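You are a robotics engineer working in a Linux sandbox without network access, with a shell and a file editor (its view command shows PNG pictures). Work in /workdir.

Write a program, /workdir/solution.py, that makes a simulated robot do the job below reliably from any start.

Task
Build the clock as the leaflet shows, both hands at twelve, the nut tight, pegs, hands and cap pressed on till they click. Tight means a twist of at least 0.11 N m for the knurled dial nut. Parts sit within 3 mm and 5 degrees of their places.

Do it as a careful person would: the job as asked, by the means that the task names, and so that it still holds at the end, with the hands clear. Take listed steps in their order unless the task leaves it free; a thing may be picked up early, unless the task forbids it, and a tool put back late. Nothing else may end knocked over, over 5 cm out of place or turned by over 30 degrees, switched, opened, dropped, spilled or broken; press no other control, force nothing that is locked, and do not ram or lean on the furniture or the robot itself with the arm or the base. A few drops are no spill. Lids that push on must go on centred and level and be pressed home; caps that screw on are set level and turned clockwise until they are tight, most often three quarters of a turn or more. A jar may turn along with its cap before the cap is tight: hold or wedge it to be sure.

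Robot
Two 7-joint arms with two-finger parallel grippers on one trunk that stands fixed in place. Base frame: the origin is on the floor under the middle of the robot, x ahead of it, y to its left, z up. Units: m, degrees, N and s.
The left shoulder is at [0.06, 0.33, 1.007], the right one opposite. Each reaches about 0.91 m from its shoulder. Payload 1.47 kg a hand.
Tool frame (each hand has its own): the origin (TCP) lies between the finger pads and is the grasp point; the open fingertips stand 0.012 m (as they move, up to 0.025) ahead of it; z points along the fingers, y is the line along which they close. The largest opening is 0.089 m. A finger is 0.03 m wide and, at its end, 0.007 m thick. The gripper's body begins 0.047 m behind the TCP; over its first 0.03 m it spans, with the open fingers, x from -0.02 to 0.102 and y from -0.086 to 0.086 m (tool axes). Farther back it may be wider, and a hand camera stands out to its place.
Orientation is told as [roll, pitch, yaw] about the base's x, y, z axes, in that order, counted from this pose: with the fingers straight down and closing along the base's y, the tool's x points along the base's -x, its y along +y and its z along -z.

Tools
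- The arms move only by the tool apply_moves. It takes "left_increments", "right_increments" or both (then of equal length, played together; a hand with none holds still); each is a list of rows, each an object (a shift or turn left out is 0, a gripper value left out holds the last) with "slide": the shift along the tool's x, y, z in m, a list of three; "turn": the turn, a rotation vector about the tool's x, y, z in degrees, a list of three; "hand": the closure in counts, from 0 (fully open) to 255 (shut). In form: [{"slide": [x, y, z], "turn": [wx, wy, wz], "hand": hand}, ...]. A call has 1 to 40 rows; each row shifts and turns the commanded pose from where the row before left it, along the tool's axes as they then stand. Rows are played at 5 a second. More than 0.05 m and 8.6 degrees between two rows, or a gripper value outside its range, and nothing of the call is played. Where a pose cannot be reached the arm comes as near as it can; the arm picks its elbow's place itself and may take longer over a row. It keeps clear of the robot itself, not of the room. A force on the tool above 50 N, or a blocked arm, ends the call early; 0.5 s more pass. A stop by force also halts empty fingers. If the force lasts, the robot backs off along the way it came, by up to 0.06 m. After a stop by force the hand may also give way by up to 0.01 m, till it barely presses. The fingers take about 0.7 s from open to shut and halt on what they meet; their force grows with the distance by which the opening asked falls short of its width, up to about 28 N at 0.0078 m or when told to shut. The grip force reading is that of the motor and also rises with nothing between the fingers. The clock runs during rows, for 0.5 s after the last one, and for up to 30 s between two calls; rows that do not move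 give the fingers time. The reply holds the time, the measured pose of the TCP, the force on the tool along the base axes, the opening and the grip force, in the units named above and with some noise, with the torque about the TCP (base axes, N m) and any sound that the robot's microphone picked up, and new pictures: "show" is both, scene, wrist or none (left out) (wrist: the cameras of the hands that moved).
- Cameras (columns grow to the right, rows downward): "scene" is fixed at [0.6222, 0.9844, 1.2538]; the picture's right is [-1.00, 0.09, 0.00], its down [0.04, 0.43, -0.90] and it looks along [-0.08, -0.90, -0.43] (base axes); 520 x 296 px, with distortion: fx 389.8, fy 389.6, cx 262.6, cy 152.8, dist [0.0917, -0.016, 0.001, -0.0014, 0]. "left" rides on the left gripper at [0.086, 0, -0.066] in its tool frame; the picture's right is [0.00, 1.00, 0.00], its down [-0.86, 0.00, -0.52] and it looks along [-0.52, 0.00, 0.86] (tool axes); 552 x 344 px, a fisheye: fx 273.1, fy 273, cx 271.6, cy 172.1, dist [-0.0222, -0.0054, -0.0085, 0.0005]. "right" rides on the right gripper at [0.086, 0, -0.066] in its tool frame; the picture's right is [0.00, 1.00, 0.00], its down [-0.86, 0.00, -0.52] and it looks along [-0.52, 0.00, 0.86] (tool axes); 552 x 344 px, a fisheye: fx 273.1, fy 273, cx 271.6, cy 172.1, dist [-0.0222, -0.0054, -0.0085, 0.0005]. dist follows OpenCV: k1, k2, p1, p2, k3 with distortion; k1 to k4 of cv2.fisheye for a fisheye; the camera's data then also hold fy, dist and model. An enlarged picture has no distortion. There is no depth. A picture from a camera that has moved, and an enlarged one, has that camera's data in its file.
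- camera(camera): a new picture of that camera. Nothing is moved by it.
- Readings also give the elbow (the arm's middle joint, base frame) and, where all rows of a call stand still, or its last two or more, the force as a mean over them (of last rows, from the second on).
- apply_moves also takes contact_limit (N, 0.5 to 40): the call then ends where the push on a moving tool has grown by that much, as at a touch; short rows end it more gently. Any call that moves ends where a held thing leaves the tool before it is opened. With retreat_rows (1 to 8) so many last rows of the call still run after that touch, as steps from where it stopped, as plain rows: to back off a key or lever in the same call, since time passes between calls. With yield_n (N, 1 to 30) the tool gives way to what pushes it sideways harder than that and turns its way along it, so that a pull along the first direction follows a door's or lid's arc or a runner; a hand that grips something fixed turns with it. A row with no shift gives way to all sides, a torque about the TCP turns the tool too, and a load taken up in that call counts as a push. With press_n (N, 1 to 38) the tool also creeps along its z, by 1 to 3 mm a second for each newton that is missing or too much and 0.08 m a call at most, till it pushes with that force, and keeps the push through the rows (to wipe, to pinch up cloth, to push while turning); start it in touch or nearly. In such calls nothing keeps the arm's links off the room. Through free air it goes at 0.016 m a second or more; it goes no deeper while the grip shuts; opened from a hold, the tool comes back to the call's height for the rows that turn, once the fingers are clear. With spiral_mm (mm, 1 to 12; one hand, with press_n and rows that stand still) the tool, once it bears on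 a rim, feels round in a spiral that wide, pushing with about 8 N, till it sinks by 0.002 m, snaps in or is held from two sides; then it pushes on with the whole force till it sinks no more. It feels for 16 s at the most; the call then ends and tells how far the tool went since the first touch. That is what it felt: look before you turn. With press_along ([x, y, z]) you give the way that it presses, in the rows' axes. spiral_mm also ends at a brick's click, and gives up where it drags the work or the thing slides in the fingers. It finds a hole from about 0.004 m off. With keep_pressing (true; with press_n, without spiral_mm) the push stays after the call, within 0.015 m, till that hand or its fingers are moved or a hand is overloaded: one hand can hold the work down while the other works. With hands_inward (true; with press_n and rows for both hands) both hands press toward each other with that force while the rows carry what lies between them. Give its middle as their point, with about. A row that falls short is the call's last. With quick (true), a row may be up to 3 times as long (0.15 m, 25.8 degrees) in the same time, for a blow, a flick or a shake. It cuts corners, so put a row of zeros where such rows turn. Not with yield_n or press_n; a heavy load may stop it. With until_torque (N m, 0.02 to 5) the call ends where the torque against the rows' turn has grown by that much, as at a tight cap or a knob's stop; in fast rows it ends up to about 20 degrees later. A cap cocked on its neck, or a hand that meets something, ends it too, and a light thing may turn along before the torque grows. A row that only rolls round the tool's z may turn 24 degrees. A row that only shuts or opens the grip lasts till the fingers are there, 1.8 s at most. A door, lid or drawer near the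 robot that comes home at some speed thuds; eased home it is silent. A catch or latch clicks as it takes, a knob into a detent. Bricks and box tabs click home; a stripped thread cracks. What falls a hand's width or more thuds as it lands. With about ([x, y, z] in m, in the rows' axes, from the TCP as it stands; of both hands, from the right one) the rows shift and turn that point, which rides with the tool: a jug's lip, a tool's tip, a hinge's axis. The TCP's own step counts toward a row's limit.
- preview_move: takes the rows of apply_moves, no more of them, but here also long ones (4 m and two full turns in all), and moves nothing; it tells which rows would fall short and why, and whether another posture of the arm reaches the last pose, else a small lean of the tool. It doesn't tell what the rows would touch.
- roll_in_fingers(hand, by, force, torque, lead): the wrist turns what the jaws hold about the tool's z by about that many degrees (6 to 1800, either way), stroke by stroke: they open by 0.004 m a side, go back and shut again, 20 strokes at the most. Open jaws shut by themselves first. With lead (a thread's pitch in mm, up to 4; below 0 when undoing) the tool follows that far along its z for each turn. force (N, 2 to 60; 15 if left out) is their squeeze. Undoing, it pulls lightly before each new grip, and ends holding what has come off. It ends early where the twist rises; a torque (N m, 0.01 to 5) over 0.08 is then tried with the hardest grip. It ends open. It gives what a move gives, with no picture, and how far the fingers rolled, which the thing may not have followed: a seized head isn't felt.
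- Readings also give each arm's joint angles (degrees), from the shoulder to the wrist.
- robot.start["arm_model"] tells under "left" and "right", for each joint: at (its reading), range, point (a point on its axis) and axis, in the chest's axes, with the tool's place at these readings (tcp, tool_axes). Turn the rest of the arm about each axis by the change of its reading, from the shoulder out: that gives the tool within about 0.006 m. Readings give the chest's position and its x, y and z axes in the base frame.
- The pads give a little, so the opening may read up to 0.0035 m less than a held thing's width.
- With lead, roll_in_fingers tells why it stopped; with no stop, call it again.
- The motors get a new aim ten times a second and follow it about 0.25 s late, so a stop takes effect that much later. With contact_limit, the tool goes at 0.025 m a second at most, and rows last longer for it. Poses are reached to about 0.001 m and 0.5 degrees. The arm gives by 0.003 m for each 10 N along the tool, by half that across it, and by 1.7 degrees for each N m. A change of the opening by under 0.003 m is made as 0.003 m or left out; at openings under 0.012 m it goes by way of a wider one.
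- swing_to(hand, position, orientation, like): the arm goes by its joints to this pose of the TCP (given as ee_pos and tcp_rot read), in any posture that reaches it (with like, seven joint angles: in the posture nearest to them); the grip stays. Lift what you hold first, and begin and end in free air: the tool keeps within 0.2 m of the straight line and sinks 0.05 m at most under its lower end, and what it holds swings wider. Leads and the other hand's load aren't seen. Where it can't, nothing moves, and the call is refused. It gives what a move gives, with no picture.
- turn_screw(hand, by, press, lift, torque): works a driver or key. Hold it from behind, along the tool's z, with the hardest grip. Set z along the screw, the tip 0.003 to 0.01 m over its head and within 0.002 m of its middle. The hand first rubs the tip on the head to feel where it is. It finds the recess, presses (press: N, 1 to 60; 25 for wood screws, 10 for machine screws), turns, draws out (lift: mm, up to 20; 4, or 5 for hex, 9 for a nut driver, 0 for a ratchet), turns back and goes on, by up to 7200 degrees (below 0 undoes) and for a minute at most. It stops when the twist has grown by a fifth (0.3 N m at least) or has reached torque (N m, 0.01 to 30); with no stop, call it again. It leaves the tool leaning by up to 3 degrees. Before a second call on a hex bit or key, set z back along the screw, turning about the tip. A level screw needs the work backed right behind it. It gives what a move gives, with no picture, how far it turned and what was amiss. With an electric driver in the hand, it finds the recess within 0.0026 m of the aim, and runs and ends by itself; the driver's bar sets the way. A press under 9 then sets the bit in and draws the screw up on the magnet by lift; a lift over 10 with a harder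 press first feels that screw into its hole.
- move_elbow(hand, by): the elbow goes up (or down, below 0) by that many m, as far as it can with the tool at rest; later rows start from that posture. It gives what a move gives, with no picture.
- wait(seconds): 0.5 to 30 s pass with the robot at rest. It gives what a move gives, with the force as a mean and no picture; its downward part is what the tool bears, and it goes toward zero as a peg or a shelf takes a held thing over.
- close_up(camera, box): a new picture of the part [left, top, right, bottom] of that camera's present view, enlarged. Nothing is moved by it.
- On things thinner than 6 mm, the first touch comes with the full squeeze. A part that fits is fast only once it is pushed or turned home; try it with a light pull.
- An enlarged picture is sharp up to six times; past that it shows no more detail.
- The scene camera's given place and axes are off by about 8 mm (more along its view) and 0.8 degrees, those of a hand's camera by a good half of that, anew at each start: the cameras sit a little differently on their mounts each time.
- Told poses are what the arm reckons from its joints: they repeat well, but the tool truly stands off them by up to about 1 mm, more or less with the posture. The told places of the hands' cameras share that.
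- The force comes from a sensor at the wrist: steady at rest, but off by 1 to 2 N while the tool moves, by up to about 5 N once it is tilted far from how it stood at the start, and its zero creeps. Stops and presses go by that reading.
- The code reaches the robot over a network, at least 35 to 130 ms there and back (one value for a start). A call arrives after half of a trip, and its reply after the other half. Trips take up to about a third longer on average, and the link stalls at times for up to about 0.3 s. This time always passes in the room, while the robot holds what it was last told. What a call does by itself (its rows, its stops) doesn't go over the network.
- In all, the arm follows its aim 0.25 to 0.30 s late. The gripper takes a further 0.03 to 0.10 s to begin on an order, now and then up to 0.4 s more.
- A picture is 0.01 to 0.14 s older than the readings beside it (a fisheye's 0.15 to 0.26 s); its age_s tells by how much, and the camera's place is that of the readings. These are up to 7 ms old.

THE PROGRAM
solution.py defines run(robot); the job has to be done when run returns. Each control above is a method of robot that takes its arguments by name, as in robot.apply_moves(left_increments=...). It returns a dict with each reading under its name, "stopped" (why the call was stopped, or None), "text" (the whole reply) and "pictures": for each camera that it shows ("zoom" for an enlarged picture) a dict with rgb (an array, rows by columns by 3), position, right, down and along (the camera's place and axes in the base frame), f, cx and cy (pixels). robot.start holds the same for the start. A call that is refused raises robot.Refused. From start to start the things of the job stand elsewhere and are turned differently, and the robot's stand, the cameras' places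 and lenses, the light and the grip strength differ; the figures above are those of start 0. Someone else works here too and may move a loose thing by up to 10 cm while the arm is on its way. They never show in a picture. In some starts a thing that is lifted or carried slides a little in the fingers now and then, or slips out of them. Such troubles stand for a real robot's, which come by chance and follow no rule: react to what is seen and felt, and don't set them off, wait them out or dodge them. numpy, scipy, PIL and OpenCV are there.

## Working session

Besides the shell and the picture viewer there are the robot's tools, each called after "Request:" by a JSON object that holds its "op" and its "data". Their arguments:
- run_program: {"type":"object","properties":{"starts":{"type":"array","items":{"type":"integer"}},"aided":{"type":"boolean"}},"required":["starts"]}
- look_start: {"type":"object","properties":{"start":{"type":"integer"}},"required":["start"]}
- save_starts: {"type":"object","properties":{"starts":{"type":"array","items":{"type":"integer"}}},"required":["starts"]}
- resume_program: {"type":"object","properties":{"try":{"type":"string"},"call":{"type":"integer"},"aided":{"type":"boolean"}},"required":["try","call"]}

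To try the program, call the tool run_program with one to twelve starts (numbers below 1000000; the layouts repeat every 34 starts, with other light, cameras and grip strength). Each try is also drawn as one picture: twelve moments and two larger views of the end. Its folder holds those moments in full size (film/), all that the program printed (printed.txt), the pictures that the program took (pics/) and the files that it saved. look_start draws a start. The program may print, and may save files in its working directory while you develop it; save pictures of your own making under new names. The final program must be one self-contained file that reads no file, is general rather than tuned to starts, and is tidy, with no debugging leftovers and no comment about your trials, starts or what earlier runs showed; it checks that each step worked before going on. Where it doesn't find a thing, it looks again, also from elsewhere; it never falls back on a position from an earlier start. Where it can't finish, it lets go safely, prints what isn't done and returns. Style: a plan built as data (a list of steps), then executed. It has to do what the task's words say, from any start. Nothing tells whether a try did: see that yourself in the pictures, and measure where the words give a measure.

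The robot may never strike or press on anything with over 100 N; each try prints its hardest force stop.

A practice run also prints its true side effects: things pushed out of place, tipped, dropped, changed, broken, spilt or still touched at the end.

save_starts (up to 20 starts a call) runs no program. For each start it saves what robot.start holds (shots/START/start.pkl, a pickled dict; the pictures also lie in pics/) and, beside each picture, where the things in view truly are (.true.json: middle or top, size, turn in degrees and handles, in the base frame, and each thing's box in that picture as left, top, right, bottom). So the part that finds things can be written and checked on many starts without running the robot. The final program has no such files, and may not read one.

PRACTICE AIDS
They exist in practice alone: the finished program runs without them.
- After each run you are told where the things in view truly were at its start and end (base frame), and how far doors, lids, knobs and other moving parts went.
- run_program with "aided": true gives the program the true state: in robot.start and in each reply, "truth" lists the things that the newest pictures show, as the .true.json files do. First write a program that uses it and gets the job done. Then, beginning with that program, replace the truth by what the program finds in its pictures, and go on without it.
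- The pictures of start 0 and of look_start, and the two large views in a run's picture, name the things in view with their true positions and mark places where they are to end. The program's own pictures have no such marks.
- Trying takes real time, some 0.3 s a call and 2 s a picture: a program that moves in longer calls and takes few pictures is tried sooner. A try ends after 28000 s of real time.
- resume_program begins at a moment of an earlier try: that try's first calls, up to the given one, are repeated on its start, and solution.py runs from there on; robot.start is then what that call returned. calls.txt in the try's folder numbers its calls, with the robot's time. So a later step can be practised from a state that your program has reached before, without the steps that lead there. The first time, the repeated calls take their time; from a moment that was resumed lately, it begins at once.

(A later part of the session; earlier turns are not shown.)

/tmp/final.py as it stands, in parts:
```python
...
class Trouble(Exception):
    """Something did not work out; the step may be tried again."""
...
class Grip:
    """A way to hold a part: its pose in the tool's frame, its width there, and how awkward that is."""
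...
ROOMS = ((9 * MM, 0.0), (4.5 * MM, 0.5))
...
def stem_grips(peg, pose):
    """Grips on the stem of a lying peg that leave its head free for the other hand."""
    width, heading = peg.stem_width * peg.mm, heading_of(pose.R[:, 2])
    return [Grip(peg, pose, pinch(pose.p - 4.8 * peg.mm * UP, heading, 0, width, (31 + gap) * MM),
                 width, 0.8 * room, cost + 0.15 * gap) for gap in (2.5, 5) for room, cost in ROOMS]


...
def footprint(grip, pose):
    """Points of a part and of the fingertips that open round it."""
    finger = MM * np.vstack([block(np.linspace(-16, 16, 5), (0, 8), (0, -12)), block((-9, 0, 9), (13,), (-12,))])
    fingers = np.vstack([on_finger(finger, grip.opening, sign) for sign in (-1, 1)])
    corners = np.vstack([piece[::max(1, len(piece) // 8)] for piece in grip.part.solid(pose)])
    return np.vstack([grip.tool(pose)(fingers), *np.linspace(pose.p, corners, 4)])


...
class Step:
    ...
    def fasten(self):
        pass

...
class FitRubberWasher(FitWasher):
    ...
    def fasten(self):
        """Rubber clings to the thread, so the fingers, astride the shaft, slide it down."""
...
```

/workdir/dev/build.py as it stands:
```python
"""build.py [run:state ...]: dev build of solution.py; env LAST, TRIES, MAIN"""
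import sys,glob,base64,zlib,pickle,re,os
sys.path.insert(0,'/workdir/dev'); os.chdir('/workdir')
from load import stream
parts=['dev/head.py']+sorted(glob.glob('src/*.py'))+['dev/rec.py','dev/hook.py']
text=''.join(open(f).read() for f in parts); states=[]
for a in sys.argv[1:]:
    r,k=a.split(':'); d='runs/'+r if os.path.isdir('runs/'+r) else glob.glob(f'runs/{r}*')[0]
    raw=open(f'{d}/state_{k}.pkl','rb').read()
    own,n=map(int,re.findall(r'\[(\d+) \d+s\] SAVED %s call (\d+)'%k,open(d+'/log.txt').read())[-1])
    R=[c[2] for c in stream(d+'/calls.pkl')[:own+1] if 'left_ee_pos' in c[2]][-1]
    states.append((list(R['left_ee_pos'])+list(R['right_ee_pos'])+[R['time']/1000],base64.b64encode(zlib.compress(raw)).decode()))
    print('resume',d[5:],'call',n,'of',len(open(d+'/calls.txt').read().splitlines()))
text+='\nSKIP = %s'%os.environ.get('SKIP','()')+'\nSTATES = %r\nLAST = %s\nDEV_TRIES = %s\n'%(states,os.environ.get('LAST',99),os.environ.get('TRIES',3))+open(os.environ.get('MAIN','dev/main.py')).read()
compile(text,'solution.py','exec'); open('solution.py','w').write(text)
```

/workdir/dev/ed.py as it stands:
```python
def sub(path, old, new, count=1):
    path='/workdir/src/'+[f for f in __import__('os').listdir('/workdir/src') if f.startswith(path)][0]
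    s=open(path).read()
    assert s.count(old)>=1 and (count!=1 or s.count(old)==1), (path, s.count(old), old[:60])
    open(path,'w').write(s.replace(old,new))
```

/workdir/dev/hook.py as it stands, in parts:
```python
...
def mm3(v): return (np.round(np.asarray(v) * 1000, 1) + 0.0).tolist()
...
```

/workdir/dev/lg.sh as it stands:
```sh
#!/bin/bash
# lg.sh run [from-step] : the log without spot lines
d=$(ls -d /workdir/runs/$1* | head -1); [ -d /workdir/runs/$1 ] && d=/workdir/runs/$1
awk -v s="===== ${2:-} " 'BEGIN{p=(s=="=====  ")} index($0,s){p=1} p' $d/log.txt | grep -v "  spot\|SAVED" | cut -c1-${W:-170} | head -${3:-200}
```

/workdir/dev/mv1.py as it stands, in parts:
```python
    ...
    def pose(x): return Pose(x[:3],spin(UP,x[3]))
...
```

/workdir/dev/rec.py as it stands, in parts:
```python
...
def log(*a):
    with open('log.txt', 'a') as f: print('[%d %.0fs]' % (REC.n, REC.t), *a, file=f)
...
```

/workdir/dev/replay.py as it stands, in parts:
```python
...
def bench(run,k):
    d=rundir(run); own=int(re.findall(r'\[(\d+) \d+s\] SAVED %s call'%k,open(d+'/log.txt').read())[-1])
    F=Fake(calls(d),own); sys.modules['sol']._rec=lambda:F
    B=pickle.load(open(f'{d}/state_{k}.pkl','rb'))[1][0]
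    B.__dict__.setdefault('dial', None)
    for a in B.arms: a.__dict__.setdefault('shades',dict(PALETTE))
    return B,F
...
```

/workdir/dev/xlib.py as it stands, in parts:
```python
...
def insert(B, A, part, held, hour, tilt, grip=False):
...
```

Request:
{"op": "run_program", "data": {"starts": [72,73]}}

```text
start 72: the program ran to its end; ended at 310 s after 244 calls; force stops 0; side effects: none; picture: runs/052_start72/film.png
truly, at the start (base frame, m): clock case middle [0.75, -0.085, 0.765], turned -95.0 degrees; clock movement middle [0.644, 0.166, 0.782], turned -90.0 degrees; printed clock dial middle [0.788, 0.247, 0.791], turned -90.0 degrees; rubber washer middle [0.632, 0.256, 0.764], turned -90.0 degrees; brass washer middle [0.632, 0.331, 0.764], turned -90.0 degrees; teal hour peg middle [0.582, -0.357, 0.768], turned -95.0 degrees; teal hour peg middle [0.582, -0.384, 0.761], turned -22.0 degrees; orange hour peg middle [0.632, -0.337, 0.761], turned -74.0 degrees; teal hour peg middle [0.631, -0.209, 0.755], turned 9.0 degrees; teal hour peg middle [0.573, -0.188, 0.755], turned -51.0 degrees; orange hour peg middle [0.677, -0.259, 0.761], turned -33.0 degrees; teal hour peg middle [0.665, -0.285, 0.761], turned -39.0 degrees; teal hour peg middle [0.609, -0.399, 0.761], turned -73.0 degrees; orange hour peg middle [0.681, -0.431, 0.761], turned 10.0 degrees; teal hour peg middle [0.718, -0.302, 0.761], turned -105.0 degrees; teal hour peg middle [0.691, -0.366, 0.768], turned -95.0 degrees
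truly, at the end (base frame, m): clock case middle [0.746, -0.092, 0.765], turned -117.0 degrees; clock movement middle [0.735, -0.086, 0.783], turned -118.0 degrees; printed clock dial middle [0.788, 0.247, 0.791], turned -90.0 degrees; rubber washer middle [0.632, 0.256, 0.764], turned -90.0 degrees; brass washer middle [0.632, 0.331, 0.764], turned -90.0 degrees; teal hour peg middle [0.582, -0.357, 0.768], turned -95.0 degrees; teal hour peg middle [0.582, -0.384, 0.761], turned -22.0 degrees; orange hour peg middle [0.632, -0.337, 0.761], turned -74.0 degrees; teal hour peg middle [0.631, -0.209, 0.755], turned 9.0 degrees; teal hour peg middle [0.573, -0.188, 0.755], turned -51.0 degrees; orange hour peg middle [0.677, -0.259, 0.761], turned -33.0 degrees; teal hour peg middle [0.665, -0.285, 0.761], turned -39.0 degrees; teal hour peg middle [0.609, -0.399, 0.761], turned -73.0 degrees; orange hour peg middle [0.681, -0.431, 0.761], turned 10.0 degrees; teal hour peg middle [0.718, -0.302, 0.761], turned -105.0 degrees; teal hour peg middle [0.691, -0.366, 0.768], turned -95.0 degrees

start 73: the program ran to its end; ended at 326 s after 266 calls; force stops 0; side effects: none; picture: runs/052_start73/film.png
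truly, at the start (base frame, m): clock case middle [0.66, -0.092, 0.76], turned -91.0 degrees; clock movement middle [0.58, 0.184, 0.777], turned -90.0 degrees; printed clock dial middle [0.723, 0.264, 0.786], turned -90.0 degrees; rubber washer middle [0.569, 0.274, 0.759], turned -90.0 degrees; brass washer middle [0.568, 0.348, 0.759], turned -90.0 degrees; teal hour peg middle [0.481, -0.321, 0.75], turned 129.0 degrees; teal hour peg middle [0.552, -0.377, 0.763], turned -91.0 degrees; orange hour peg middle [0.608, -0.329, 0.763], turned -91.0 degrees; teal hour peg middle [0.61, -0.23, 0.763], turned -91.0 degrees; teal hour peg middle [0.547, -0.196, 0.757], turned -69.0 degrees; orange hour peg middle [0.665, -0.231, 0.763], turned -91.0 degrees; teal hour peg middle [0.609, -0.279, 0.763], turned -91.0 degrees; teal hour peg middle [0.582, -0.37, 0.756], turned -159.0 degrees; orange hour peg middle [0.633, -0.36, 0.756], turned 19.0 degrees; teal hour peg middle [0.642, -0.29, 0.756], turned -35.0 degrees; teal hour peg middle [0.662, -0.33, 0.763], turned -91.0 degrees
truly, at the end (base frame, m): clock case middle [0.658, -0.099, 0.76], turned -113.0 degrees; clock movement middle [0.646, -0.094, 0.778], turned -114.0 degrees; printed clock dial middle [0.723, 0.264, 0.786], turned -90.0 degrees; rubber washer middle [0.569, 0.273, 0.759], turned -89.0 degrees; brass washer middle [0.568, 0.348, 0.759], turned -90.0 degrees; teal hour peg middle [0.481, -0.321, 0.75], turned 129.0 degrees; teal hour peg middle [0.552, -0.377, 0.763], turned -91.0 degrees; orange hour peg middle [0.608, -0.329, 0.763], turned -91.0 degrees; teal hour peg middle [0.61, -0.23, 0.763], turned -91.0 degrees; teal hour peg middle [0.547, -0.196, 0.757], turned -70.0 degrees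; orange hour peg middle [0.665, -0.231, 0.763], turned -91.0 degrees; teal hour peg middle [0.609, -0.279, 0.763], turned -91.0 degrees; teal hour peg middle [0.582, -0.372, 0.756], turned -91.0 degrees; orange hour peg middle [0.634, -0.358, 0.756], turned 47.0 degrees; teal hour peg middle [0.643, -0.292, 0.756], turned -61.0 degrees; teal hour peg middle [0.662, -0.33, 0.763], turned -91.0 degrees
```

```bash
cd /workdir; W=150 dev/lg.sh 052_start72 20 70 | grep -v "clock right\|clock left"
```

```text
[108 135s] ===== 20 press the hour hand on at twelve cpu 7
[124 157s] inspect hour hand ([768.4, -276.7, 755.1], [0.1, 0.5, -4.8]) tilt 0 1.0 48.4
[127 161s] close [0.2, -0.1, 0.0] 0.99 w 16.8 cost 0.00 ([-14.5, 0.0, 26.8], [-172.8, -0.0, -50.3])
[131 168s] picked [0.3, -0.5, 0.7] w 16.8 [ 0.5 -0.2  0.2] 27.9
[132 169s] weight [-0.2 -0.1  0.6]
[137 175s] shaft [0.9, -0.7, 0.0] 0.78
[138 175s] in hand [0.4, 0.0, 0.3] [-0.   0.4  0. ] 0.86
[141 183s] feel [0.0, 0.0, 0.0] [0.3, 0.8, 1.5] through 5.8
[142 183s] in hand [-0.2, 0.0, -0.1] [ -0.   -0.3 -13.2] 0.48
[142 183s] askew -0.1
[145 188s] press 0:-0 2:0.3 4:1.4 [-0.6, -0.4, -1.4] True
[153 196s] sits ([-0.5, -0.4, 8.0], [-0.0, -0.0, 13.6]) 0.62 32.8
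[158 200s] seen ([-0.8, -0.4, 1.2], [-0.0, -0.0, 13.6]) 0.5789473684210527
[163 209s] down -0.0003784589991194798
[164 210s] gripped p [728.5, -81.9, 819.8] F [1.2, 0.3, 0.8] w 16.8
[164 210s] [0.1  0.07 0.03]
[165 212s] turn p [728.3, -82.3, 819.9] F [0.8, 0.5, 0.1] w 16.8 []
[165 212s] [0.04 0.02 0.06]
[166 213s] turn p [728.0, -82.1, 819.9] F [0.2, 0.0, 0.2] w 16.8 []
[166 213s] [0.04 0.07 0.1 ]
[167 214s] turn p [728.3, -82.2, 820.0] F [-0.1, 0.2, 0.3] w 16.8 []
[167 214s] [0.   0.09 0.07]
[168 215s] turn p [728.1, -82.2, 820.0] F [0.2, -0.2, 0.5] w 16.8 []
[168 215s] [0.   0.09 0.08]
[169 216s] turn p [728.1, -82.2, 819.9] F [-1.2, 0.7, 1.3] w 16.8 []
[169 216s] [0.04 0.13 0.06]
[170 218s] turn p [728.4, -82.4, 819.8] F [-0.3, 0.3, 0.5] w 16.8 []
[170 218s] [0.01 0.06 0.08]
[177 225s] seen ([-1.1, -0.7, 1.4], [-0.0, -0.0, 1.4]) 0.5757575757575758
[177 225s] ===== 21 press the minute hand on at twelve cpu 10
[191 241s] inspect minute hand ([763.3, -336.3, 755.3], [0.2, 0.6, -4.9]) tilt 1 1.0 65.7
[194 245s] close [0.2, -0.1, 0.0] 0.98 w 14.3 cost 0.00 ([-14.5, 0.0, 26.8], [-172.6, -0.1, -50.5])
[197 250s] picked [0.0, 0.0, 0.1] w 14.5 [ 0.5 -0.1 -0.1] 28.3
[198 252s] weight [0.1 0.  0.1]
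[203 258s] shaft [0.8, 0.4, 0.0] 0.81
[204 258s] in hand [0.2, -0.2, 0.2] [-0.   0.4  0.9] 0.89
[207 264s] feel [0.0, 0.0, 0.0] [0.5, 0.2, 2.3] through 9.6
[208 264s] in hand [-0.2, 0.2, -0.1] [-0.1  0.   2.9] 0.92
[208 264s] askew -2.7
[213 272s] press 0:-0 4:0.3 6:0.4 10:0.6 12:1.5 [-0.5, 0.3, -1.5] True
[221 282s] sits ([-0.5, 0.2, 0.4], [-0.0, 0.0, 12.3]) 1.0 68.7
[226 285s] seen ([-0.5, 0.1, 0.6], [-0.0, -0.0, 12.3]) 1.0
[230 293s] down 8.821350478727119e-05
[231 294s] gripped p [727.1, -83.2, 827.6] F [0.6, -0.4, 0.1] w 14.5
[231 294s] [0.04 0.1  0.01]
[232 296s] turn p [727.5, -83.3, 827.6] F [0.7, -0.4, 0.0] w 14.5 []
[232 296s] [-0.03  0.08  0.06]
[233 297s] turn p [727.4, -82.8, 827.6] F [0.6, -0.5, -0.1] w 14.5 []
[233 297s] [0.02 0.07 0.08]
[234 298s] turn p [727.1, -83.4, 827.6] F [0.4, 0.0, 0.0] w 14.5 []
[234 298s] [-0.03  0.08  0.06]
[235 299s] turn p [727.1, -82.7, 827.7] F [0.4, 0.3, 0.1] w 14.5 []
[235 299s] [-0.03  0.08  0.06]
[236 301s] turn p [727.3, -82.9, 827.6] F [0.8, 0.1, -0.1] w 14.5 []
[236 301s] [-0.01  0.1   0.08]
[237 302s] turn p [727.3, -82.6, 827.6] F [0.7, 0.3, 0.2] w 14.5 []
[237 302s] [-0.03  0.11  0.05]
[244 310s] seen ([-0.6, -0.2, 0.7], [-0.0, -0.0, 1.1]) 1.0
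```

```bash
cd /workdir; for d in runs/047*; do grep -B1 askew $d/log.txt | grep -v "^--" | cut -c1-100; done; grep -B1 askew runs/052_start73/log.txt; grep "seen\|sits" runs/052_start73/log.txt
```

```text
[876 1190s] in hand [-0.1, 0.1, -0.1] [-0.   0.6  0. ] 0.93
[876 1190s] askew -0.1
[1082 1452s] in hand [0.0, -0.2, 0.0] [ 0.  -0.2 -0.3] 0.82
[1082 1452s] askew 0.1
[840 1105s] in hand [-0.1, -0.1, -0.1] [-0.1  0.3  0.8] 0.68
[840 1105s] askew -0.6
[914 1199s] in hand [-0.6, -0.1, -0.4] [-0.  -0.2 -0.1] 0.99
[914 1199s] askew 0.3
[710 1012s] in hand [0.1, 0.0, 0.1] [0.  0.7 0.1] 0.95
[710 1012s] askew -0.1
[841 1165s] in hand [-0.1, -0.1, 0.0] [ 0.   1.2 -0.3] 0.91
[841 1165s] askew 0.2
[799 1118s] in hand [0.1, 0.0, 0.1] [-0.  -0.   0.1] 0.96
[799 1118s] askew 0.2
[875 1208s] in hand [0.1, 0.0, 0.1] [-0.   0.1 -0. ] 0.95
[875 1208s] askew -0.2
[782 1208s] in hand [0.1, 0.1, 0.1] [-0.  -0.1  0.3] 0.9
[782 1208s] askew -0.3
[855 1298s] in hand [0.1, 0.0, 0.1] [ 0.   0.2 -0.1] 0.91
[855 1298s] askew 0.4
[838 1225s] in hand [0.2, 0.1, 0.2] [-0.   0.4  0.3] 0.93
[838 1225s] askew -0.2
[914 1317s] in hand [0.1, 0.0, 0.0] [ 0.  -0.1 -0.1] 0.89
[914 1317s] askew -0.3
[161 197s] in hand [-0.4, 0.0, -0.2] [ 0.  -0.2 13.9] 0.45
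[161 197s] askew 0.1
--
[228 279s] in hand [-0.3, 0.2, -0.2] [-0.  -0.2  0.5] 0.95
[228 279s] askew -0.7
[112 133s] sits ([-0.3, 0.5, 0.5], [-0.0, -0.0, 0.0]) 0.83 55.7
[174 214s] sits ([-0.6, -0.5, 1.3], [-0.0, -0.0, 13.3]) 0.64 22.5
[179 217s] seen ([-0.7, -0.5, 1.3], [-0.0, -0.0, 13.4]) 0.6421052631578947
[197 240s] seen ([0.4, -0.5, 1.5], [-0.0, -0.0, 1.0]) 0.6767676767676768
[241 296s] sits ([-0.5, -0.3, 0.6], [0.0, -0.0, 11.9]) 1.0 80.1
[246 299s] seen ([-0.7, -0.8, 0.7], [0.0, -0.0, 11.9]) 1.0
[266 326s] seen ([-0.1, -1.0, 0.5], [0.0, -0.0, 0.8]) 1.0
```

```bash
cd /workdir; cat > /tmp/e.py <<'EOF'
import sys; sys.path.insert(0,'/workdir/dev')
from ed import sub
sub('f', '''        super().fasten()
        self.bench.landmark = self.part, self.seat

''', '''        super().fasten()
        self.bench.landmark = self.part, self.seat
        if abs(self.turned) > 5.5:
            raise Trouble(f"the {self.part.name} does not point at twelve")

''')
sub('e', "for worth, pose in sorted(options", "for _, pose in sorted(options")
sub('e', "log('laid', mm3(pose.p), 'worth %.1f' % worth,", "log('laid', mm3(pose.p), 'worth %.1f' % _,")
sub('d', """                grips += [Grip(part, pose, tool, width, room, awkward + more, tips and tilt < 0) for room, more in ROOMS]""",
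"""                grips += [Grip(part, pose, tool, width, room, awkward + more, tips and tilt < 0)
                          for room, more in ROOMS]""")
sub('e', """            prints = np.vstack([footprint(each, pose) for each in [grip] + (stem_grips(part, pose)[:1] if lying else [])])""",
"""            grips = [grip] + (stem_grips(part, pose)[:1] if lying else [])
            prints = np.vstack([footprint(each, pose) for each in grips])""")
sub('f', """        openings = [0.004 + (0.016 * np.sin(np.radians(pitch - lifted)) + thickness) / np.cos(np.radians(pitch - lifted))
                    for lifted, pitch in angles]""",
"""        slants = np.radians([pitch - lifted for lifted, pitch in angles])
        openings = 0.004 + (0.016 * np.sin(slants) + thickness) / np.cos(slants)""")
EOF
python /tmp/e.py; python dev/final.py /tmp/final.py; TRIES=8 python dev/build.py
```

```text
unused in layers 838 {'pose'}
unused in layers 911 {'pose'}
unused in guesses 936 {'half', 'view'}
unused in layers 1101 {'pose'}
unused in stances 1805 {'pose', 'arm'}
unused in look_in_hand 1987 {'arm'}
never read []
undefined set()
/tmp/final.py 2338 lines
```

Request:
{"op": "run_program", "data": {"starts": [74,75,76,77,78,79,80,81,82,83,84,85]}}

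```text
start 74: the program ran to its end; ended at 2561 s after 1889 calls; force stops 0; side effects: none; picture: runs/053_start74/film.png
truly, at the start (base frame, m): clock case middle [0.746, -0.048, 0.753], turned -86.0 degrees; clock movement middle [0.625, 0.206, 0.77], turned -87.0 degrees; printed clock dial middle [0.77, 0.296, 0.78], turned -87.0 degrees; rubber washer middle [0.609, 0.298, 0.752], turned -87.0 degrees; brass washer middle [0.605, 0.375, 0.752], turned -87.0 degrees; teal hour peg middle [0.61, -0.365, 0.748], turned 67.0 degrees; teal hour peg middle [0.635, -0.436, 0.748], turned -47.0 degrees; orange hour peg middle [0.662, -0.34, 0.756], turned -78.0 degrees; teal hour peg middle [0.639, -0.239, 0.756], turned -78.0 degrees; teal hour peg middle [0.575, -0.224, 0.749], turned -23.0 degrees; orange hour peg middle [0.686, -0.207, 0.748], turned -54.0 degrees; teal hour peg middle [0.67, -0.29, 0.748], turned 0.0 degrees; teal hour peg middle [0.658, -0.388, 0.748], turned -57.0 degrees; orange hour peg middle [0.745, -0.39, 0.748], turned -112.0 degrees; teal hour peg middle [0.733, -0.279, 0.748], turned 32.0 degrees; teal hour peg middle [0.717, -0.327, 0.756], turned -78.0 degrees
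truly, at the end (base frame, m): clock case middle [0.74, -0.046, 0.753], turned -89.0 degrees; clock movement middle [0.726, -0.046, 0.772], turned -88.0 degrees; printed clock dial middle [0.719, -0.047, 0.763], turned -89.0 degrees; rubber washer middle [0.72, -0.046, 0.76], turned -118.0 degrees; brass washer middle [0.719, -0.046, 0.766], turned -119.0 degrees; teal hour peg middle [0.776, -0.012, 0.764], turned 8.0 degrees; teal hour peg middle [0.663, -0.081, 0.764], turned -22.0 degrees; orange hour peg middle [0.786, -0.045, 0.764], turned -55.0 degrees; teal hour peg middle [0.754, -0.103, 0.764], turned -68.0 degrees; teal hour peg middle [0.751, 0.012, 0.764], turned -171.0 degrees; orange hour peg middle [0.721, -0.113, 0.764], turned -46.0 degrees; teal hour peg middle [0.662, -0.015, 0.764], turned -16.0 degrees; teal hour peg middle [0.685, 0.01, 0.764], turned -38.0 degrees; orange hour peg middle [0.718, 0.02, 0.764], turned -39.0 degrees; teal hour peg middle [0.688, -0.105, 0.764], turned -25.0 degrees; teal hour peg middle [0.778, -0.078, 0.764], turned -59.0 degrees
  trouble: the fingers hold more than the teal peg
  trouble: the nut does not go into place
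  trouble: the nut is not in the fingers
built

start 75: the program ran to its end; ended at 2152 s after 1568 calls; force stops 0; side effects: none; picture: runs/053_start75/film.png
truly, at the start (base frame, m): clock case middle [0.673, 0.002, 0.746], turned -87.0 degrees; clock movement middle [0.574, 0.254, 0.762], turned -90.0 degrees; printed clock dial middle [0.708, 0.328, 0.77], turned -90.0 degrees; rubber washer middle [0.564, 0.338, 0.745], turned -90.0 degrees; brass washer middle [0.564, 0.407, 0.745], turned -90.0 degrees; teal hour peg middle [0.55, -0.251, 0.749], turned -91.0 degrees; teal hour peg middle [0.529, -0.318, 0.742], turned -140.0 degrees; orange hour peg middle [0.601, -0.252, 0.749], turned -91.0 degrees; teal hour peg middle [0.572, -0.106, 0.737], turned -158.0 degrees; teal hour peg middle [0.504, -0.099, 0.737], turned -5.0 degrees; teal hour peg middle [0.603, -0.206, 0.749], turned -91.0 degrees; teal hour peg middle [0.6, -0.298, 0.749], turned -91.0 degrees; orange hour peg middle [0.651, -0.3, 0.749], turned -91.0 degrees; teal hour peg middle [0.653, -0.207, 0.749], turned -91.0 degrees; teal hour peg middle [0.636, -0.272, 0.742], turned -133.0 degrees; orange hour peg middle [0.53, -0.221, 0.742], turned 13.0 degrees
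truly, at the end (base frame, m): clock case middle [0.66, -0.001, 0.746], turned -89.0 degrees; clock movement middle [0.647, -0.002, 0.763], turned -90.0 degrees; printed clock dial middle [0.641, -0.002, 0.756], turned -89.0 degrees; rubber washer middle [0.642, -0.003, 0.753], turned -126.0 degrees; brass washer middle [0.641, -0.002, 0.758], turned -136.0 degrees; teal hour peg middle [0.613, -0.054, 0.756], turned -76.0 degrees; teal hour peg middle [0.67, 0.05, 0.756], turned 15.0 degrees; orange hour peg middle [0.641, 0.058, 0.756], turned -67.0 degrees; teal hour peg middle [0.59, 0.027, 0.756], turned -45.0 degrees; teal hour peg middle [0.693, 0.029, 0.756], turned -24.0 degrees; orange hour peg middle [0.701, -0.001, 0.756], turned -62.0 degrees; teal hour peg middle [0.591, -0.032, 0.756], turned -75.0 degrees; teal hour peg middle [0.694, -0.031, 0.757], turned -72.0 degrees; orange hour peg middle [0.643, -0.061, 0.756], turned -75.0 degrees; teal hour peg middle [0.672, -0.053, 0.756], turned -80.0 degrees; teal hour peg middle [0.611, 0.049, 0.756], turned -3.0 degrees
built

start 76: the program ran to its end; ended at 2601 s after 1834 calls; force stops 0; side effects: none; picture: runs/053_start76/film.png
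truly, at the start (base frame, m): clock case middle [0.691, -0.024, 0.759], turned -87.0 degrees; clock movement middle [0.595, 0.258, 0.775], turned -92.0 degrees; printed clock dial middle [0.737, 0.33, 0.784], turned -92.0 degrees; rubber washer middle [0.587, 0.345, 0.758], turned -92.0 degrees; brass washer middle [0.59, 0.418, 0.758], turned -92.0 degrees; teal hour peg middle [0.567, -0.264, 0.755], turned -55.0 degrees; teal hour peg middle [0.568, -0.361, 0.755], turned 87.0 degrees; orange hour peg middle [0.638, -0.294, 0.755], turned 78.0 degrees; teal hour peg middle [0.65, -0.155, 0.755], turned -48.0 degrees; teal hour peg middle [0.568, -0.15, 0.755], turned 144.0 degrees; orange hour peg middle [0.698, -0.124, 0.754], turned 101.0 degrees; teal hour peg middle [0.636, -0.222, 0.762], turned -92.0 degrees; teal hour peg middle [0.624, -0.347, 0.755], turned -16.0 degrees; orange hour peg middle [0.687, -0.361, 0.755], turned 12.0 degrees; teal hour peg middle [0.73, -0.206, 0.755], turned -8.0 degrees; teal hour peg middle [0.68, -0.257, 0.755], turned -62.0 degrees
truly, at the end (base frame, m): clock case middle [0.685, -0.02, 0.759], turned -88.0 degrees; clock movement middle [0.672, -0.02, 0.777], turned -89.0 degrees; printed clock dial middle [0.666, -0.021, 0.769], turned -88.0 degrees; rubber washer middle [0.667, -0.021, 0.766], turned -128.0 degrees; brass washer middle [0.666, -0.02, 0.772], turned -143.0 degrees; teal hour peg middle [0.719, 0.012, 0.769], turned -37.0 degrees; teal hour peg middle [0.696, 0.034, 0.769], turned -14.0 degrees; orange hour peg middle [0.604, -0.023, 0.77], turned -43.0 degrees; teal hour peg middle [0.614, -0.053, 0.77], turned -57.0 degrees; teal hour peg middle [0.634, 0.032, 0.769], turned -35.0 degrees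; orange hour peg middle [0.728, -0.019, 0.769], turned -108.0 degrees; teal hour peg middle [0.699, -0.073, 0.77], turned -81.0 degrees; teal hour peg middle [0.721, -0.05, 0.77], turned -20.0 degrees; orange hour peg middle [0.668, -0.083, 0.77], turned -23.0 degrees; teal hour peg middle [0.637, -0.075, 0.77], turned -46.0 degrees; teal hour peg middle [0.612, 0.009, 0.769], turned -19.0 degrees
  trouble: the fingers hold more than the teal peg
built

start 77: the program ran to its end; ended at 2356 s after 1738 calls; force stops 0; side effects: none; picture: runs/053_start77/film.png
truly, at the start (base frame, m): clock case middle [0.687, -0.003, 0.747], turned -91.0 degrees; clock movement middle [0.542, 0.236, 0.763], turned -93.0 degrees; printed clock dial middle [0.687, 0.309, 0.772], turned -93.0 degrees; rubber washer middle [0.535, 0.325, 0.746], turned -93.0 degrees; brass washer middle [0.538, 0.399, 0.746], turned -93.0 degrees; teal hour peg middle [0.53, -0.299, 0.742], turned -34.0 degrees; teal hour peg middle [0.549, -0.332, 0.749], turned -91.0 degrees; orange hour peg middle [0.604, -0.284, 0.749], turned -91.0 degrees; teal hour peg middle [0.586, -0.13, 0.736], turned 73.0 degrees; teal hour peg middle [0.532, -0.111, 0.736], turned -10.0 degrees; orange hour peg middle [0.648, -0.131, 0.736], turned 146.0 degrees; teal hour peg middle [0.61, -0.247, 0.742], turned -98.0 degrees; teal hour peg middle [0.591, -0.31, 0.742], turned 154.0 degrees; orange hour peg middle [0.657, -0.333, 0.749], turned -91.0 degrees; teal hour peg middle [0.67, -0.215, 0.742], turned -160.0 degrees; teal hour peg middle [0.658, -0.284, 0.749], turned -91.0 degrees
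truly, at the end (base frame, m): clock case middle [0.683, 0.001, 0.747], turned -92.0 degrees; clock movement middle [0.67, 0.001, 0.765], turned -92.0 degrees; printed clock dial middle [0.664, 0.001, 0.757], turned -92.0 degrees; rubber washer middle [0.664, 0.0, 0.754], turned -125.0 degrees; brass washer middle [0.664, 0.002, 0.759], turned -150.0 degrees; teal hour peg middle [0.609, -0.029, 0.757], turned -178.0 degrees; teal hour peg middle [0.634, 0.057, 0.757], turned -52.0 degrees; orange hour peg middle [0.662, -0.062, 0.758], turned -71.0 degrees; teal hour peg middle [0.697, 0.055, 0.757], turned -19.0 degrees; teal hour peg middle [0.719, 0.031, 0.757], turned 167.0 degrees; orange hour peg middle [0.666, 0.064, 0.757], turned -37.0 degrees; teal hour peg middle [0.611, 0.034, 0.757], turned -12.0 degrees; teal hour peg middle [0.631, -0.052, 0.757], turned 45.0 degrees; orange hour peg middle [0.727, -0.001, 0.757], turned -64.0 degrees; teal hour peg middle [0.694, -0.054, 0.757], turned -11.0 degrees; teal hour peg middle [0.718, -0.032, 0.757], turned -71.0 degrees
  trouble: the teal peg has moved
built

start 78: the program ran to its end; ended at 3132 s after 2257 calls; force stops 0; side effects: none; picture: runs/053_start78/film.png
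truly, at the start (base frame, m): clock case middle [0.746, -0.105, 0.756], turned -89.0 degrees; clock movement middle [0.618, 0.176, 0.772], turned -82.0 degrees; printed clock dial middle [0.745, 0.272, 0.781], turned -82.0 degrees; rubber washer middle [0.595, 0.26, 0.755], turned -82.0 degrees; brass washer middle [0.585, 0.332, 0.755], turned -82.0 degrees; teal hour peg middle [0.605, -0.337, 0.752], turned -8.0 degrees; teal hour peg middle [0.61, -0.378, 0.751], turned 22.0 degrees; orange hour peg middle [0.663, -0.331, 0.751], turned -51.0 degrees; teal hour peg middle [0.685, -0.247, 0.758], turned -88.0 degrees; teal hour peg middle [0.61, -0.256, 0.751], turned -29.0 degrees; orange hour peg middle [0.727, -0.226, 0.751], turned 35.0 degrees; teal hour peg middle [0.663, -0.274, 0.751], turned 29.0 degrees; teal hour peg middle [0.655, -0.422, 0.751], turned -81.0 degrees; orange hour peg middle [0.729, -0.385, 0.751], turned -22.0 degrees; teal hour peg middle [0.71, -0.296, 0.751], turned -85.0 degrees; teal hour peg middle [0.756, -0.322, 0.751], turned -81.0 degrees
truly, at the end (base frame, m): clock case middle [0.735, -0.101, 0.756], turned -89.0 degrees; clock movement middle [0.723, -0.101, 0.773], turned -89.0 degrees; printed clock dial middle [0.716, -0.101, 0.765], turned -89.0 degrees; rubber washer middle [0.717, -0.101, 0.762], turned -98.0 degrees; brass washer middle [0.718, -0.101, 0.768], turned -152.0 degrees; teal hour peg middle [0.664, -0.133, 0.766], turned 111.0 degrees; teal hour peg middle [0.685, -0.048, 0.766], turned -42.0 degrees; orange hour peg middle [0.718, -0.163, 0.766], turned -25.0 degrees; teal hour peg middle [0.771, -0.131, 0.766], turned -81.0 degrees; teal hour peg middle [0.77, -0.069, 0.766], turned -130.0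 degrees; orange hour peg middle [0.715, -0.039, 0.766], turned -17.0 degrees; teal hour peg middle [0.663, -0.072, 0.766], turned -43.0 degrees; teal hour peg middle [0.746, -0.047, 0.766], turned -40.0 degrees; orange hour peg middle [0.655, -0.103, 0.766], turned 89.0 degrees; teal hour peg middle [0.687, -0.155, 0.766], turned -25.0 degrees; teal hour peg middle [0.749, -0.154, 0.766], turned -23.0 degrees
  trouble: stopped in row 4 (right hand): the held thing left the tool; the commanded pose is now the measured one
  trouble: the orange peg has moved
  trouble: stopped in row 4 (left hand): the arm was blocked; the commanded pose is now the measured one
  trouble: something is in the way of the orange peg
  trouble: stopped in row 3 (right hand): the held thing left the tool; the commanded pose is now the measured one
  trouble: the teal peg is not in the fingers
  trouble: stopped (right hand): the held thing left the tool; the commanded pose is now the measured one
  trouble: stopped in row 3 (right hand): the held thing left the tool; the commanded pose is now the measured one
built

start 79: the program ran to its end; ended at 2599 s after 1752 calls; force stops 0; side effects: none; picture: runs/053_start79/film.png
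truly, at the start (base frame, m): clock case middle [0.701, 0.008, 0.754], turned -87.0 degrees; clock movement middle [0.563, 0.239, 0.771], turned -85.0 degrees; printed clock dial middle [0.704, 0.333, 0.781], turned -85.0 degrees; rubber washer middle [0.544, 0.331, 0.753], turned -85.0 degrees; brass washer middle [0.538, 0.407, 0.753], turned -85.0 degrees; teal hour peg middle [0.541, -0.273, 0.75], turned 146.0 degrees; teal hour peg middle [0.567, -0.334, 0.757], turned -87.0 degrees; orange hour peg middle [0.621, -0.28, 0.757], turned -87.0 degrees; teal hour peg middle [0.599, -0.121, 0.743], turned 114.0 degrees; teal hour peg middle [0.488, -0.191, 0.743], turned 68.0 degrees; orange hour peg middle [0.651, -0.156, 0.75], turned 35.0 degrees; teal hour peg middle [0.616, -0.215, 0.75], turned 15.0 degrees; teal hour peg middle [0.604, -0.336, 0.75], turned -100.0 degrees; orange hour peg middle [0.727, -0.344, 0.75], turned 14.0 degrees; teal hour peg middle [0.675, -0.226, 0.757], turned -87.0 degrees; teal hour peg middle [0.654, -0.296, 0.75], turned -2.0 degrees
truly, at the end (base frame, m): clock case middle [0.695, 0.007, 0.754], turned -90.0 degrees; clock movement middle [0.681, 0.006, 0.773], turned -90.0 degrees; printed clock dial middle [0.675, 0.007, 0.764], turned -90.0 degrees; rubber washer middle [0.675, 0.007, 0.761], turned -118.0 degrees; brass washer middle [0.674, 0.007, 0.767], turned -128.0 degrees; teal hour peg middle [0.732, 0.039, 0.765], turned -47.0 degrees; teal hour peg middle [0.732, -0.026, 0.765], turned -63.0 degrees; orange hour peg middle [0.675, -0.059, 0.765], turned -72.0 degrees; teal hour peg middle [0.643, 0.064, 0.765], turned 167.0 degrees; teal hour peg middle [0.642, -0.05, 0.765], turned -155.0 degrees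; orange hour peg middle [0.61, 0.007, 0.765], turned 159.0 degrees; teal hour peg middle [0.709, 0.064, 0.765], turned 6.0 degrees; teal hour peg middle [0.619, 0.04, 0.765], turned 141.0 degrees; orange hour peg middle [0.676, 0.073, 0.765], turned -8.0 degrees; teal hour peg middle [0.708, -0.05, 0.765], turned -76.0 degrees; teal hour peg middle [0.618, -0.026, 0.765], turned -9.0 degrees
  trouble: the orange peg has moved
  trouble: stopped (right hand): the held thing left the tool; the commanded pose is now the measured one
built

start 80: the program ran to its end; ended at 2341 s after 1699 calls; force stops 0; side effects: none; picture: runs/053_start80/film.png
truly, at the start (base frame, m): clock case middle [0.672, -0.043, 0.748], turned -96.0 degrees; clock movement middle [0.582, 0.201, 0.764], turned -88.0 degrees; printed clock dial middle [0.716, 0.281, 0.772], turned -88.0 degrees; rubber washer middle [0.569, 0.286, 0.747], turned -88.0 degrees; brass washer middle [0.566, 0.357, 0.747], turned -88.0 degrees; teal hour peg middle [0.547, -0.309, 0.75], turned -90.0 degrees; teal hour peg middle [0.516, -0.339, 0.748], turned -81.0 degrees; orange hour peg middle [0.575, -0.295, 0.743], turned -130.0 degrees; teal hour peg middle [0.576, -0.165, 0.738], turned -1.0 degrees; teal hour peg middle [0.535, -0.221, 0.743], turned 174.0 degrees; orange hour peg middle [0.652, -0.214, 0.75], turned -90.0 degrees; teal hour peg middle [0.579, -0.237, 0.743], turned -154.0 degrees; teal hour peg middle [0.579, -0.339, 0.743], turned -71.0 degrees; orange hour peg middle [0.651, -0.356, 0.75], turned -90.0 degrees; teal hour peg middle [0.651, -0.262, 0.75], turned -90.0 degrees; teal hour peg middle [0.651, -0.309, 0.75], turned -90.0 degrees
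truly, at the end (base frame, m): clock case middle [0.662, -0.043, 0.748], turned -97.0 degrees; clock movement middle [0.65, -0.042, 0.765], turned -98.0 degrees; printed clock dial middle [0.644, -0.041, 0.757], turned -97.0 degrees; rubber washer middle [0.645, -0.041, 0.754], turned -125.0 degrees; brass washer middle [0.644, -0.041, 0.76], turned -123.0 degrees; teal hour peg middle [0.692, -0.078, 0.758], turned -72.0 degrees; teal hour peg middle [0.7, -0.018, 0.758], turned -41.0 degrees; orange hour peg middle [0.704, -0.049, 0.758], turned -20.0 degrees; teal hour peg middle [0.621, 0.015, 0.758], turned 4.0 degrees; teal hour peg middle [0.596, -0.004, 0.758], turned 24.0 degrees; orange hour peg middle [0.636, -0.101, 0.758], turned -81.0 degrees; teal hour peg middle [0.588, -0.064, 0.758], turned -24.0 degrees; teal hour peg middle [0.681, 0.007, 0.758], turned -17.0 degrees; orange hour peg middle [0.584, -0.033, 0.758], turned -48.0 degrees; teal hour peg middle [0.607, -0.089, 0.758], turned -75.0 degrees; teal hour peg middle [0.667, -0.097, 0.758], turned -73.0 degrees
  trouble: stopped (right hand): the held thing left the tool; the commanded pose is now the measured one
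  trouble: the fingers hold more than the teal peg
built

start 81: the program ran to its end; ended at 2645 s after 1920 calls; force stops 0; side effects: none; picture: runs/053_start81/film.png
truly, at the start (base frame, m): clock case middle [0.674, -0.027, 0.751], turned -88.0 degrees; clock movement middle [0.5, 0.211, 0.767], turned -84.0 degrees; printed clock dial middle [0.631, 0.303, 0.776], turned -84.0 degrees; rubber washer middle [0.48, 0.297, 0.75], turned -84.0 degrees; brass washer middle [0.473, 0.369, 0.75], turned -84.0 degrees; teal hour peg middle [0.54, -0.342, 0.748], turned 16.0 degrees; teal hour peg middle [0.586, -0.405, 0.747], turned 21.0 degrees; orange hour peg middle [0.596, -0.33, 0.747], turned -72.0 degrees; teal hour peg middle [0.587, -0.161, 0.741], turned -102.0 degrees; teal hour peg middle [0.537, -0.174, 0.741], turned 33.0 degrees; orange hour peg middle [0.646, -0.196, 0.747], turned -10.0 degrees; teal hour peg middle [0.603, -0.254, 0.747], turned 71.0 degrees; teal hour peg middle [0.615, -0.386, 0.747], turned -16.0 degrees; orange hour peg middle [0.681, -0.358, 0.754], turned -82.0 degrees; teal hour peg middle [0.699, -0.281, 0.747], turned 115.0 degrees; teal hour peg middle [0.686, -0.332, 0.747], turned 31.0 degrees
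truly, at the end (base frame, m): clock case middle [0.668, -0.023, 0.751], turned -85.0 degrees; clock movement middle [0.655, -0.024, 0.769], turned -85.0 degrees; printed clock dial middle [0.649, -0.025, 0.761], turned -85.0 degrees; rubber washer middle [0.65, -0.024, 0.758], turned -61.0 degrees; brass washer middle [0.649, -0.024, 0.764], turned -64.0 degrees; teal hour peg middle [0.676, 0.032, 0.761], turned 124.0 degrees; teal hour peg middle [0.599, -0.06, 0.761], turned 122.0 degrees; orange hour peg middle [0.644, 0.038, 0.762], turned -54.0 degrees; teal hour peg middle [0.7, 0.011, 0.762], turned -170.0 degrees; teal hour peg middle [0.706, -0.05, 0.761], turned -29.0 degrees; orange hour peg middle [0.588, -0.03, 0.761], turned -19.0 degrees; teal hour peg middle [0.614, 0.026, 0.762], turned 122.0 degrees; teal hour peg middle [0.593, 0.002, 0.761], turned -26.0 degrees; orange hour peg middle [0.711, -0.019, 0.762], turned 22.0 degrees; teal hour peg middle [0.623, -0.081, 0.761], turned 25.0 degrees; teal hour peg middle [0.685, -0.075, 0.762], turned -5.0 degrees
  trouble: stopped in row 1 (right hand): the held thing left the tool; the commanded pose is now the measured one
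  trouble: stopped in row 1 (right hand): the held thing left the tool; the commanded pose is now the measured one
  trouble: the teal peg is not in the fingers
  trouble: stopped in row 1 (right hand): the held thing left the tool; the commanded pose is now the measured one
  trouble: stopped in row 4 (right hand): the held thing left the tool; the commanded pose is now the measured one
  trouble: the teal peg is not in the fingers
  trouble: stopped in row 1 (right hand): the held thing left the tool; the commanded pose is now the measured one
  trouble: the teal peg has moved
built

start 82: the program ran to its end; ended at 2972 s after 2125 calls; force stops 0; side effects: none; picture: runs/053_start82/film.png
truly, at the start (base frame, m): clock case middle [0.67, -0.062, 0.747], turned -89.0 degrees; clock movement middle [0.573, 0.189, 0.765], turned -156.0 degrees; printed clock dial middle [0.721, 0.286, 0.772], turned -89.0 degrees; rubber washer middle [0.574, 0.294, 0.746], turned -89.0 degrees; brass washer middle [0.573, 0.365, 0.746], turned -89.0 degrees; teal hour peg middle [0.504, -0.315, 0.743], turned 37.0 degrees; teal hour peg middle [0.514, -0.38, 0.743], turned -1.0 degrees; orange hour peg middle [0.556, -0.331, 0.743], turned 7.0 degrees; teal hour peg middle [0.537, -0.162, 0.737], turned -157.0 degrees; teal hour peg middle [0.474, -0.225, 0.737], turned -167.0 degrees; orange hour peg middle [0.605, -0.184, 0.747], turned -132.0 degrees; teal hour peg middle [0.558, -0.28, 0.743], turned 110.0 degrees; teal hour peg middle [0.569, -0.357, 0.749], turned -94.0 degrees; orange hour peg middle [0.622, -0.393, 0.743], turned 88.0 degrees; teal hour peg middle [0.648, -0.287, 0.743], turned -19.0 degrees; teal hour peg middle [0.624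, -0.314, 0.749], turned -94.0 degrees
truly, at the end (base frame, m): clock case middle [0.656, -0.061, 0.747], turned -88.0 degrees; clock movement middle [0.643, -0.061, 0.764], turned -88.0 degrees; printed clock dial middle [0.638, -0.062, 0.757], turned -88.0 degrees; rubber washer middle [0.638, -0.061, 0.754], turned -117.0 degrees; brass washer middle [0.637, -0.062, 0.759], turned -126.0 degrees; teal hour peg middle [0.587, -0.094, 0.757], turned -25.0 degrees; teal hour peg middle [0.67, -0.113, 0.757], turned -23.0 degrees; orange hour peg middle [0.64, -0.122, 0.757], turned -48.0 degrees; teal hour peg middle [0.61, -0.115, 0.757], turned -55.0 degrees; teal hour peg middle [0.585, -0.033, 0.757], turned -33.0 degrees; orange hour peg middle [0.636, -0.001, 0.757], turned -177.0 degrees; teal hour peg middle [0.606, -0.01, 0.757], turned -20.0 degrees; teal hour peg middle [0.666, -0.008, 0.758], turned -86.0 degrees; orange hour peg middle [0.699, -0.059, 0.757], turned -19.0 degrees; teal hour peg middle [0.689, -0.029, 0.757], turned -62.0 degrees; teal hour peg middle [0.692, -0.09, 0.757], turned -76.0 degrees
  trouble: the orange peg is not in the fingers
  trouble: stopped (right hand): the held thing left the tool; the commanded pose is now the measured one
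  trouble: stopped in row 4 (right hand): the held thing left the tool; the commanded pose is now the measured one
  trouble: stopped (left hand): the held thing left the tool; the commanded pose is now the measured one
  trouble: the teal peg cannot be gripped
  trouble: something is in the way of the teal peg
  trouble: the teal peg cannot be gripped
  trouble: the teal peg cannot be gripped
  trouble: something is in the way of the teal peg
built

start 83: the program ran to its end; ended at 2303 s after 1620 calls; force stops 0; side effects: none; picture: runs/053_start83/film.png
truly, at the start (base frame, m): clock case middle [0.721, -0.071, 0.747], turned -92.0 degrees; clock movement middle [0.618, 0.189, 0.763], turned -80.0 degrees; printed clock dial middle [0.737, 0.284, 0.771], turned -80.0 degrees; rubber washer middle [0.594, 0.269, 0.746], turned -80.0 degrees; brass washer middle [0.582, 0.338, 0.746], turned -80.0 degrees; teal hour peg middle [0.561, -0.339, 0.743], turned -49.0 degrees; teal hour peg middle [0.57, -0.428, 0.743], turned 179.0 degrees; orange hour peg middle [0.628, -0.345, 0.75], turned -92.0 degrees; teal hour peg middle [0.557, -0.191, 0.738], turned 36.0 degrees; teal hour peg middle [0.599, -0.225, 0.743], turned 85.0 degrees; orange hour peg middle [0.652, -0.24, 0.743], turned 152.0 degrees; teal hour peg middle [0.629, -0.299, 0.75], turned -92.0 degrees; teal hour peg middle [0.617, -0.387, 0.743], turned -4.0 degrees; orange hour peg middle [0.677, -0.393, 0.75], turned -92.0 degrees; teal hour peg middle [0.68, -0.301, 0.75], turned -92.0 degrees; teal hour peg middle [0.678, -0.347, 0.75], turned -92.0 degrees
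truly, at the end (base frame, m): clock case middle [0.712, -0.074, 0.747], turned -94.0 degrees; clock movement middle [0.699, -0.073, 0.764], turned -95.0 degrees; printed clock dial middle [0.693, -0.073, 0.757], turned -94.0 degrees; rubber washer middle [0.694, -0.072, 0.754], turned -109.0 degrees; brass washer middle [0.693, -0.072, 0.759], turned -112.0 degrees; teal hour peg middle [0.668, -0.019, 0.757], turned -131.0 degrees; teal hour peg middle [0.661, -0.121, 0.757], turned -132.0 degrees; orange hour peg middle [0.69, -0.131, 0.757], turned -69.0 degrees; teal hour peg middle [0.747, -0.047, 0.757], turned -37.0 degrees; teal hour peg middle [0.727, -0.023, 0.757], turned -23.0 degrees; orange hour peg middle [0.635, -0.068, 0.757], turned -46.0 degrees; teal hour peg middle [0.641, -0.098, 0.758], turned -74.0 degrees; teal hour peg middle [0.645, -0.039, 0.757], turned -21.0 degrees; orange hour peg middle [0.753, -0.077, 0.757], turned -67.0 degrees; teal hour peg middle [0.72, -0.126, 0.757], turned -79.0 degrees; teal hour peg middle [0.743, -0.106, 0.757], turned -73.0 degrees
built

start 84: the program ran to its end; ended at 2764 s after 1956 calls; force stops 0; side effects: none; picture: runs/053_start84/film.png
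truly, at the start (base frame, m): clock case middle [0.652, -0.013, 0.766], turned -95.0 degrees; clock movement middle [0.57, 0.253, 0.783], turned -101.0 degrees; printed clock dial middle [0.731, 0.305, 0.792], turned -101.0 degrees; rubber washer middle [0.577, 0.346, 0.765], turned -101.0 degrees; brass washer middle [0.592, 0.422, 0.764], turned -101.0 degrees; teal hour peg middle [0.521, -0.307, 0.761], turned 45.0 degrees; teal hour peg middle [0.532, -0.35, 0.761], turned -18.0 degrees; orange hour peg middle [0.577, -0.303, 0.761], turned 17.0 degrees; teal hour peg middle [0.595, -0.145, 0.762], turned -117.0 degrees; teal hour peg middle [0.531, -0.173, 0.768], turned -95.0 degrees; orange hour peg middle [0.662, -0.185, 0.761], turned -42.0 degrees; teal hour peg middle [0.583, -0.228, 0.768], turned -95.0 degrees; teal hour peg middle [0.566, -0.342, 0.761], turned -95.0 degrees; orange hour peg middle [0.617, -0.333, 0.761], turned 144.0 degrees; teal hour peg middle [0.62, -0.231, 0.761], turned 46.0 degrees; teal hour peg middle [0.616, -0.274, 0.761], turned -39.0 degrees
truly, at the end (base frame, m): clock case middle [0.648, -0.013, 0.766], turned -96.0 degrees; clock movement middle [0.634, -0.012, 0.784], turned -96.0 degrees; printed clock dial middle [0.628, -0.011, 0.776], turned -96.0 degrees; rubber washer middle [0.628, -0.011, 0.773], turned -142.0 degrees; brass washer middle [0.627, -0.011, 0.779], turned -142.0 degrees; teal hour peg middle [0.568, -0.038, 0.777], turned -47.0 degrees; teal hour peg middle [0.575, 0.028, 0.777], turned -41.0 degrees; orange hour peg middle [0.621, -0.077, 0.778], turned -26.0 degrees; teal hour peg middle [0.667, 0.042, 0.777], turned -14.0 degrees; teal hour peg middle [0.681, -0.05, 0.777], turned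 -89.0 degrees; orange hour peg middle [0.563, -0.004, 0.777], turned -23.0 degrees; teal hour peg middle [0.655, -0.071, 0.777], turned -80.0 degrees; teal hour peg middle [0.688, 0.016, 0.777], turned 26.0 degrees; orange hour peg middle [0.635, 0.054, 0.777], turned -15.0 degrees; teal hour peg middle [0.589, -0.064, 0.777], turned -167.0 degrees; teal hour peg middle [0.601, 0.049, 0.777], turned -61.0 degrees
  trouble: stopped (right hand): the held thing left the tool; the commanded pose is now the measured one
  trouble: stopped (right hand): the held thing left the tool; the commanded pose is now the measured one
  trouble: stopped (right hand): the held thing left the tool; the commanded pose is now the measured one
built

start 85: the program ran to its end; ended at 2339 s after 1635 calls; force stops 0; side effects: none; picture: runs/053_start85/film.png
truly, at the start (base frame, m): clock case middle [0.666, -0.025, 0.753], turned -89.0 degrees; clock movement middle [0.556, 0.261, 0.77], turned -96.0 degrees; printed clock dial middle [0.713, 0.329, 0.78], turned -96.0 degrees; rubber washer middle [0.554, 0.355, 0.752], turned -96.0 degrees; brass washer middle [0.562, 0.432, 0.752], turned -96.0 degrees; teal hour peg middle [0.501, -0.261, 0.756], turned -98.0 degrees; teal hour peg middle [0.494, -0.312, 0.756], turned -98.0 degrees; orange hour peg middle [0.533, -0.289, 0.748], turned -3.0 degrees; teal hour peg middle [0.615, -0.147, 0.748], turned -80.0 degrees; teal hour peg middle [0.524, -0.135, 0.748], turned -104.0 degrees; orange hour peg middle [0.628, -0.174, 0.756], turned -98.0 degrees; teal hour peg middle [0.542, -0.221, 0.748], turned -85.0 degrees; teal hour peg middle [0.56, -0.336, 0.748], turned -81.0 degrees; orange hour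 peg middle [0.606, -0.328, 0.756], turned -98.0 degrees; teal hour peg middle [0.621, -0.225, 0.756], turned -98.0 degrees; teal hour peg middle [0.614, -0.276, 0.756], turned -98.0 degrees
truly, at the end (base frame, m): clock case middle [0.661, -0.024, 0.753], turned -88.0 degrees; clock movement middle [0.647, -0.025, 0.772], turned -89.0 degrees; printed clock dial middle [0.641, -0.026, 0.763], turned -88.0 degrees; rubber washer middle [0.641, -0.025, 0.76], turned -145.0 degrees; brass washer middle [0.64, -0.025, 0.766], turned -136.0 degrees; teal hour peg middle [0.61, -0.083, 0.764], turned -81.0 degrees; teal hour peg middle [0.585, -0.06, 0.764], turned -72.0 degrees; orange hour peg middle [0.707, -0.023, 0.764], turned -17.0 degrees; teal hour peg middle [0.582, 0.006, 0.764], turned -19.0 degrees; teal hour peg middle [0.697, 0.01, 0.764], turned -82.0 degrees; orange hour peg middle [0.639, 0.041, 0.764], turned -94.0 degrees; teal hour peg middle [0.672, 0.033, 0.764], turned -36.0 degrees; teal hour peg middle [0.606, 0.031, 0.764], turned -41.0 degrees; orange hour peg middle [0.575, -0.027, 0.764], turned -68.0 degrees; teal hour peg middle [0.676, -0.081, 0.764], turned -84.0 degrees; teal hour peg middle [0.699, -0.056, 0.764], turned -82.0 degrees
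  trouble: the orange peg is not in the fingers
  trouble: stopped (right hand): the held thing left the tool; the commanded pose is now the measured one
  trouble: the nut is not in the fingers
built
```

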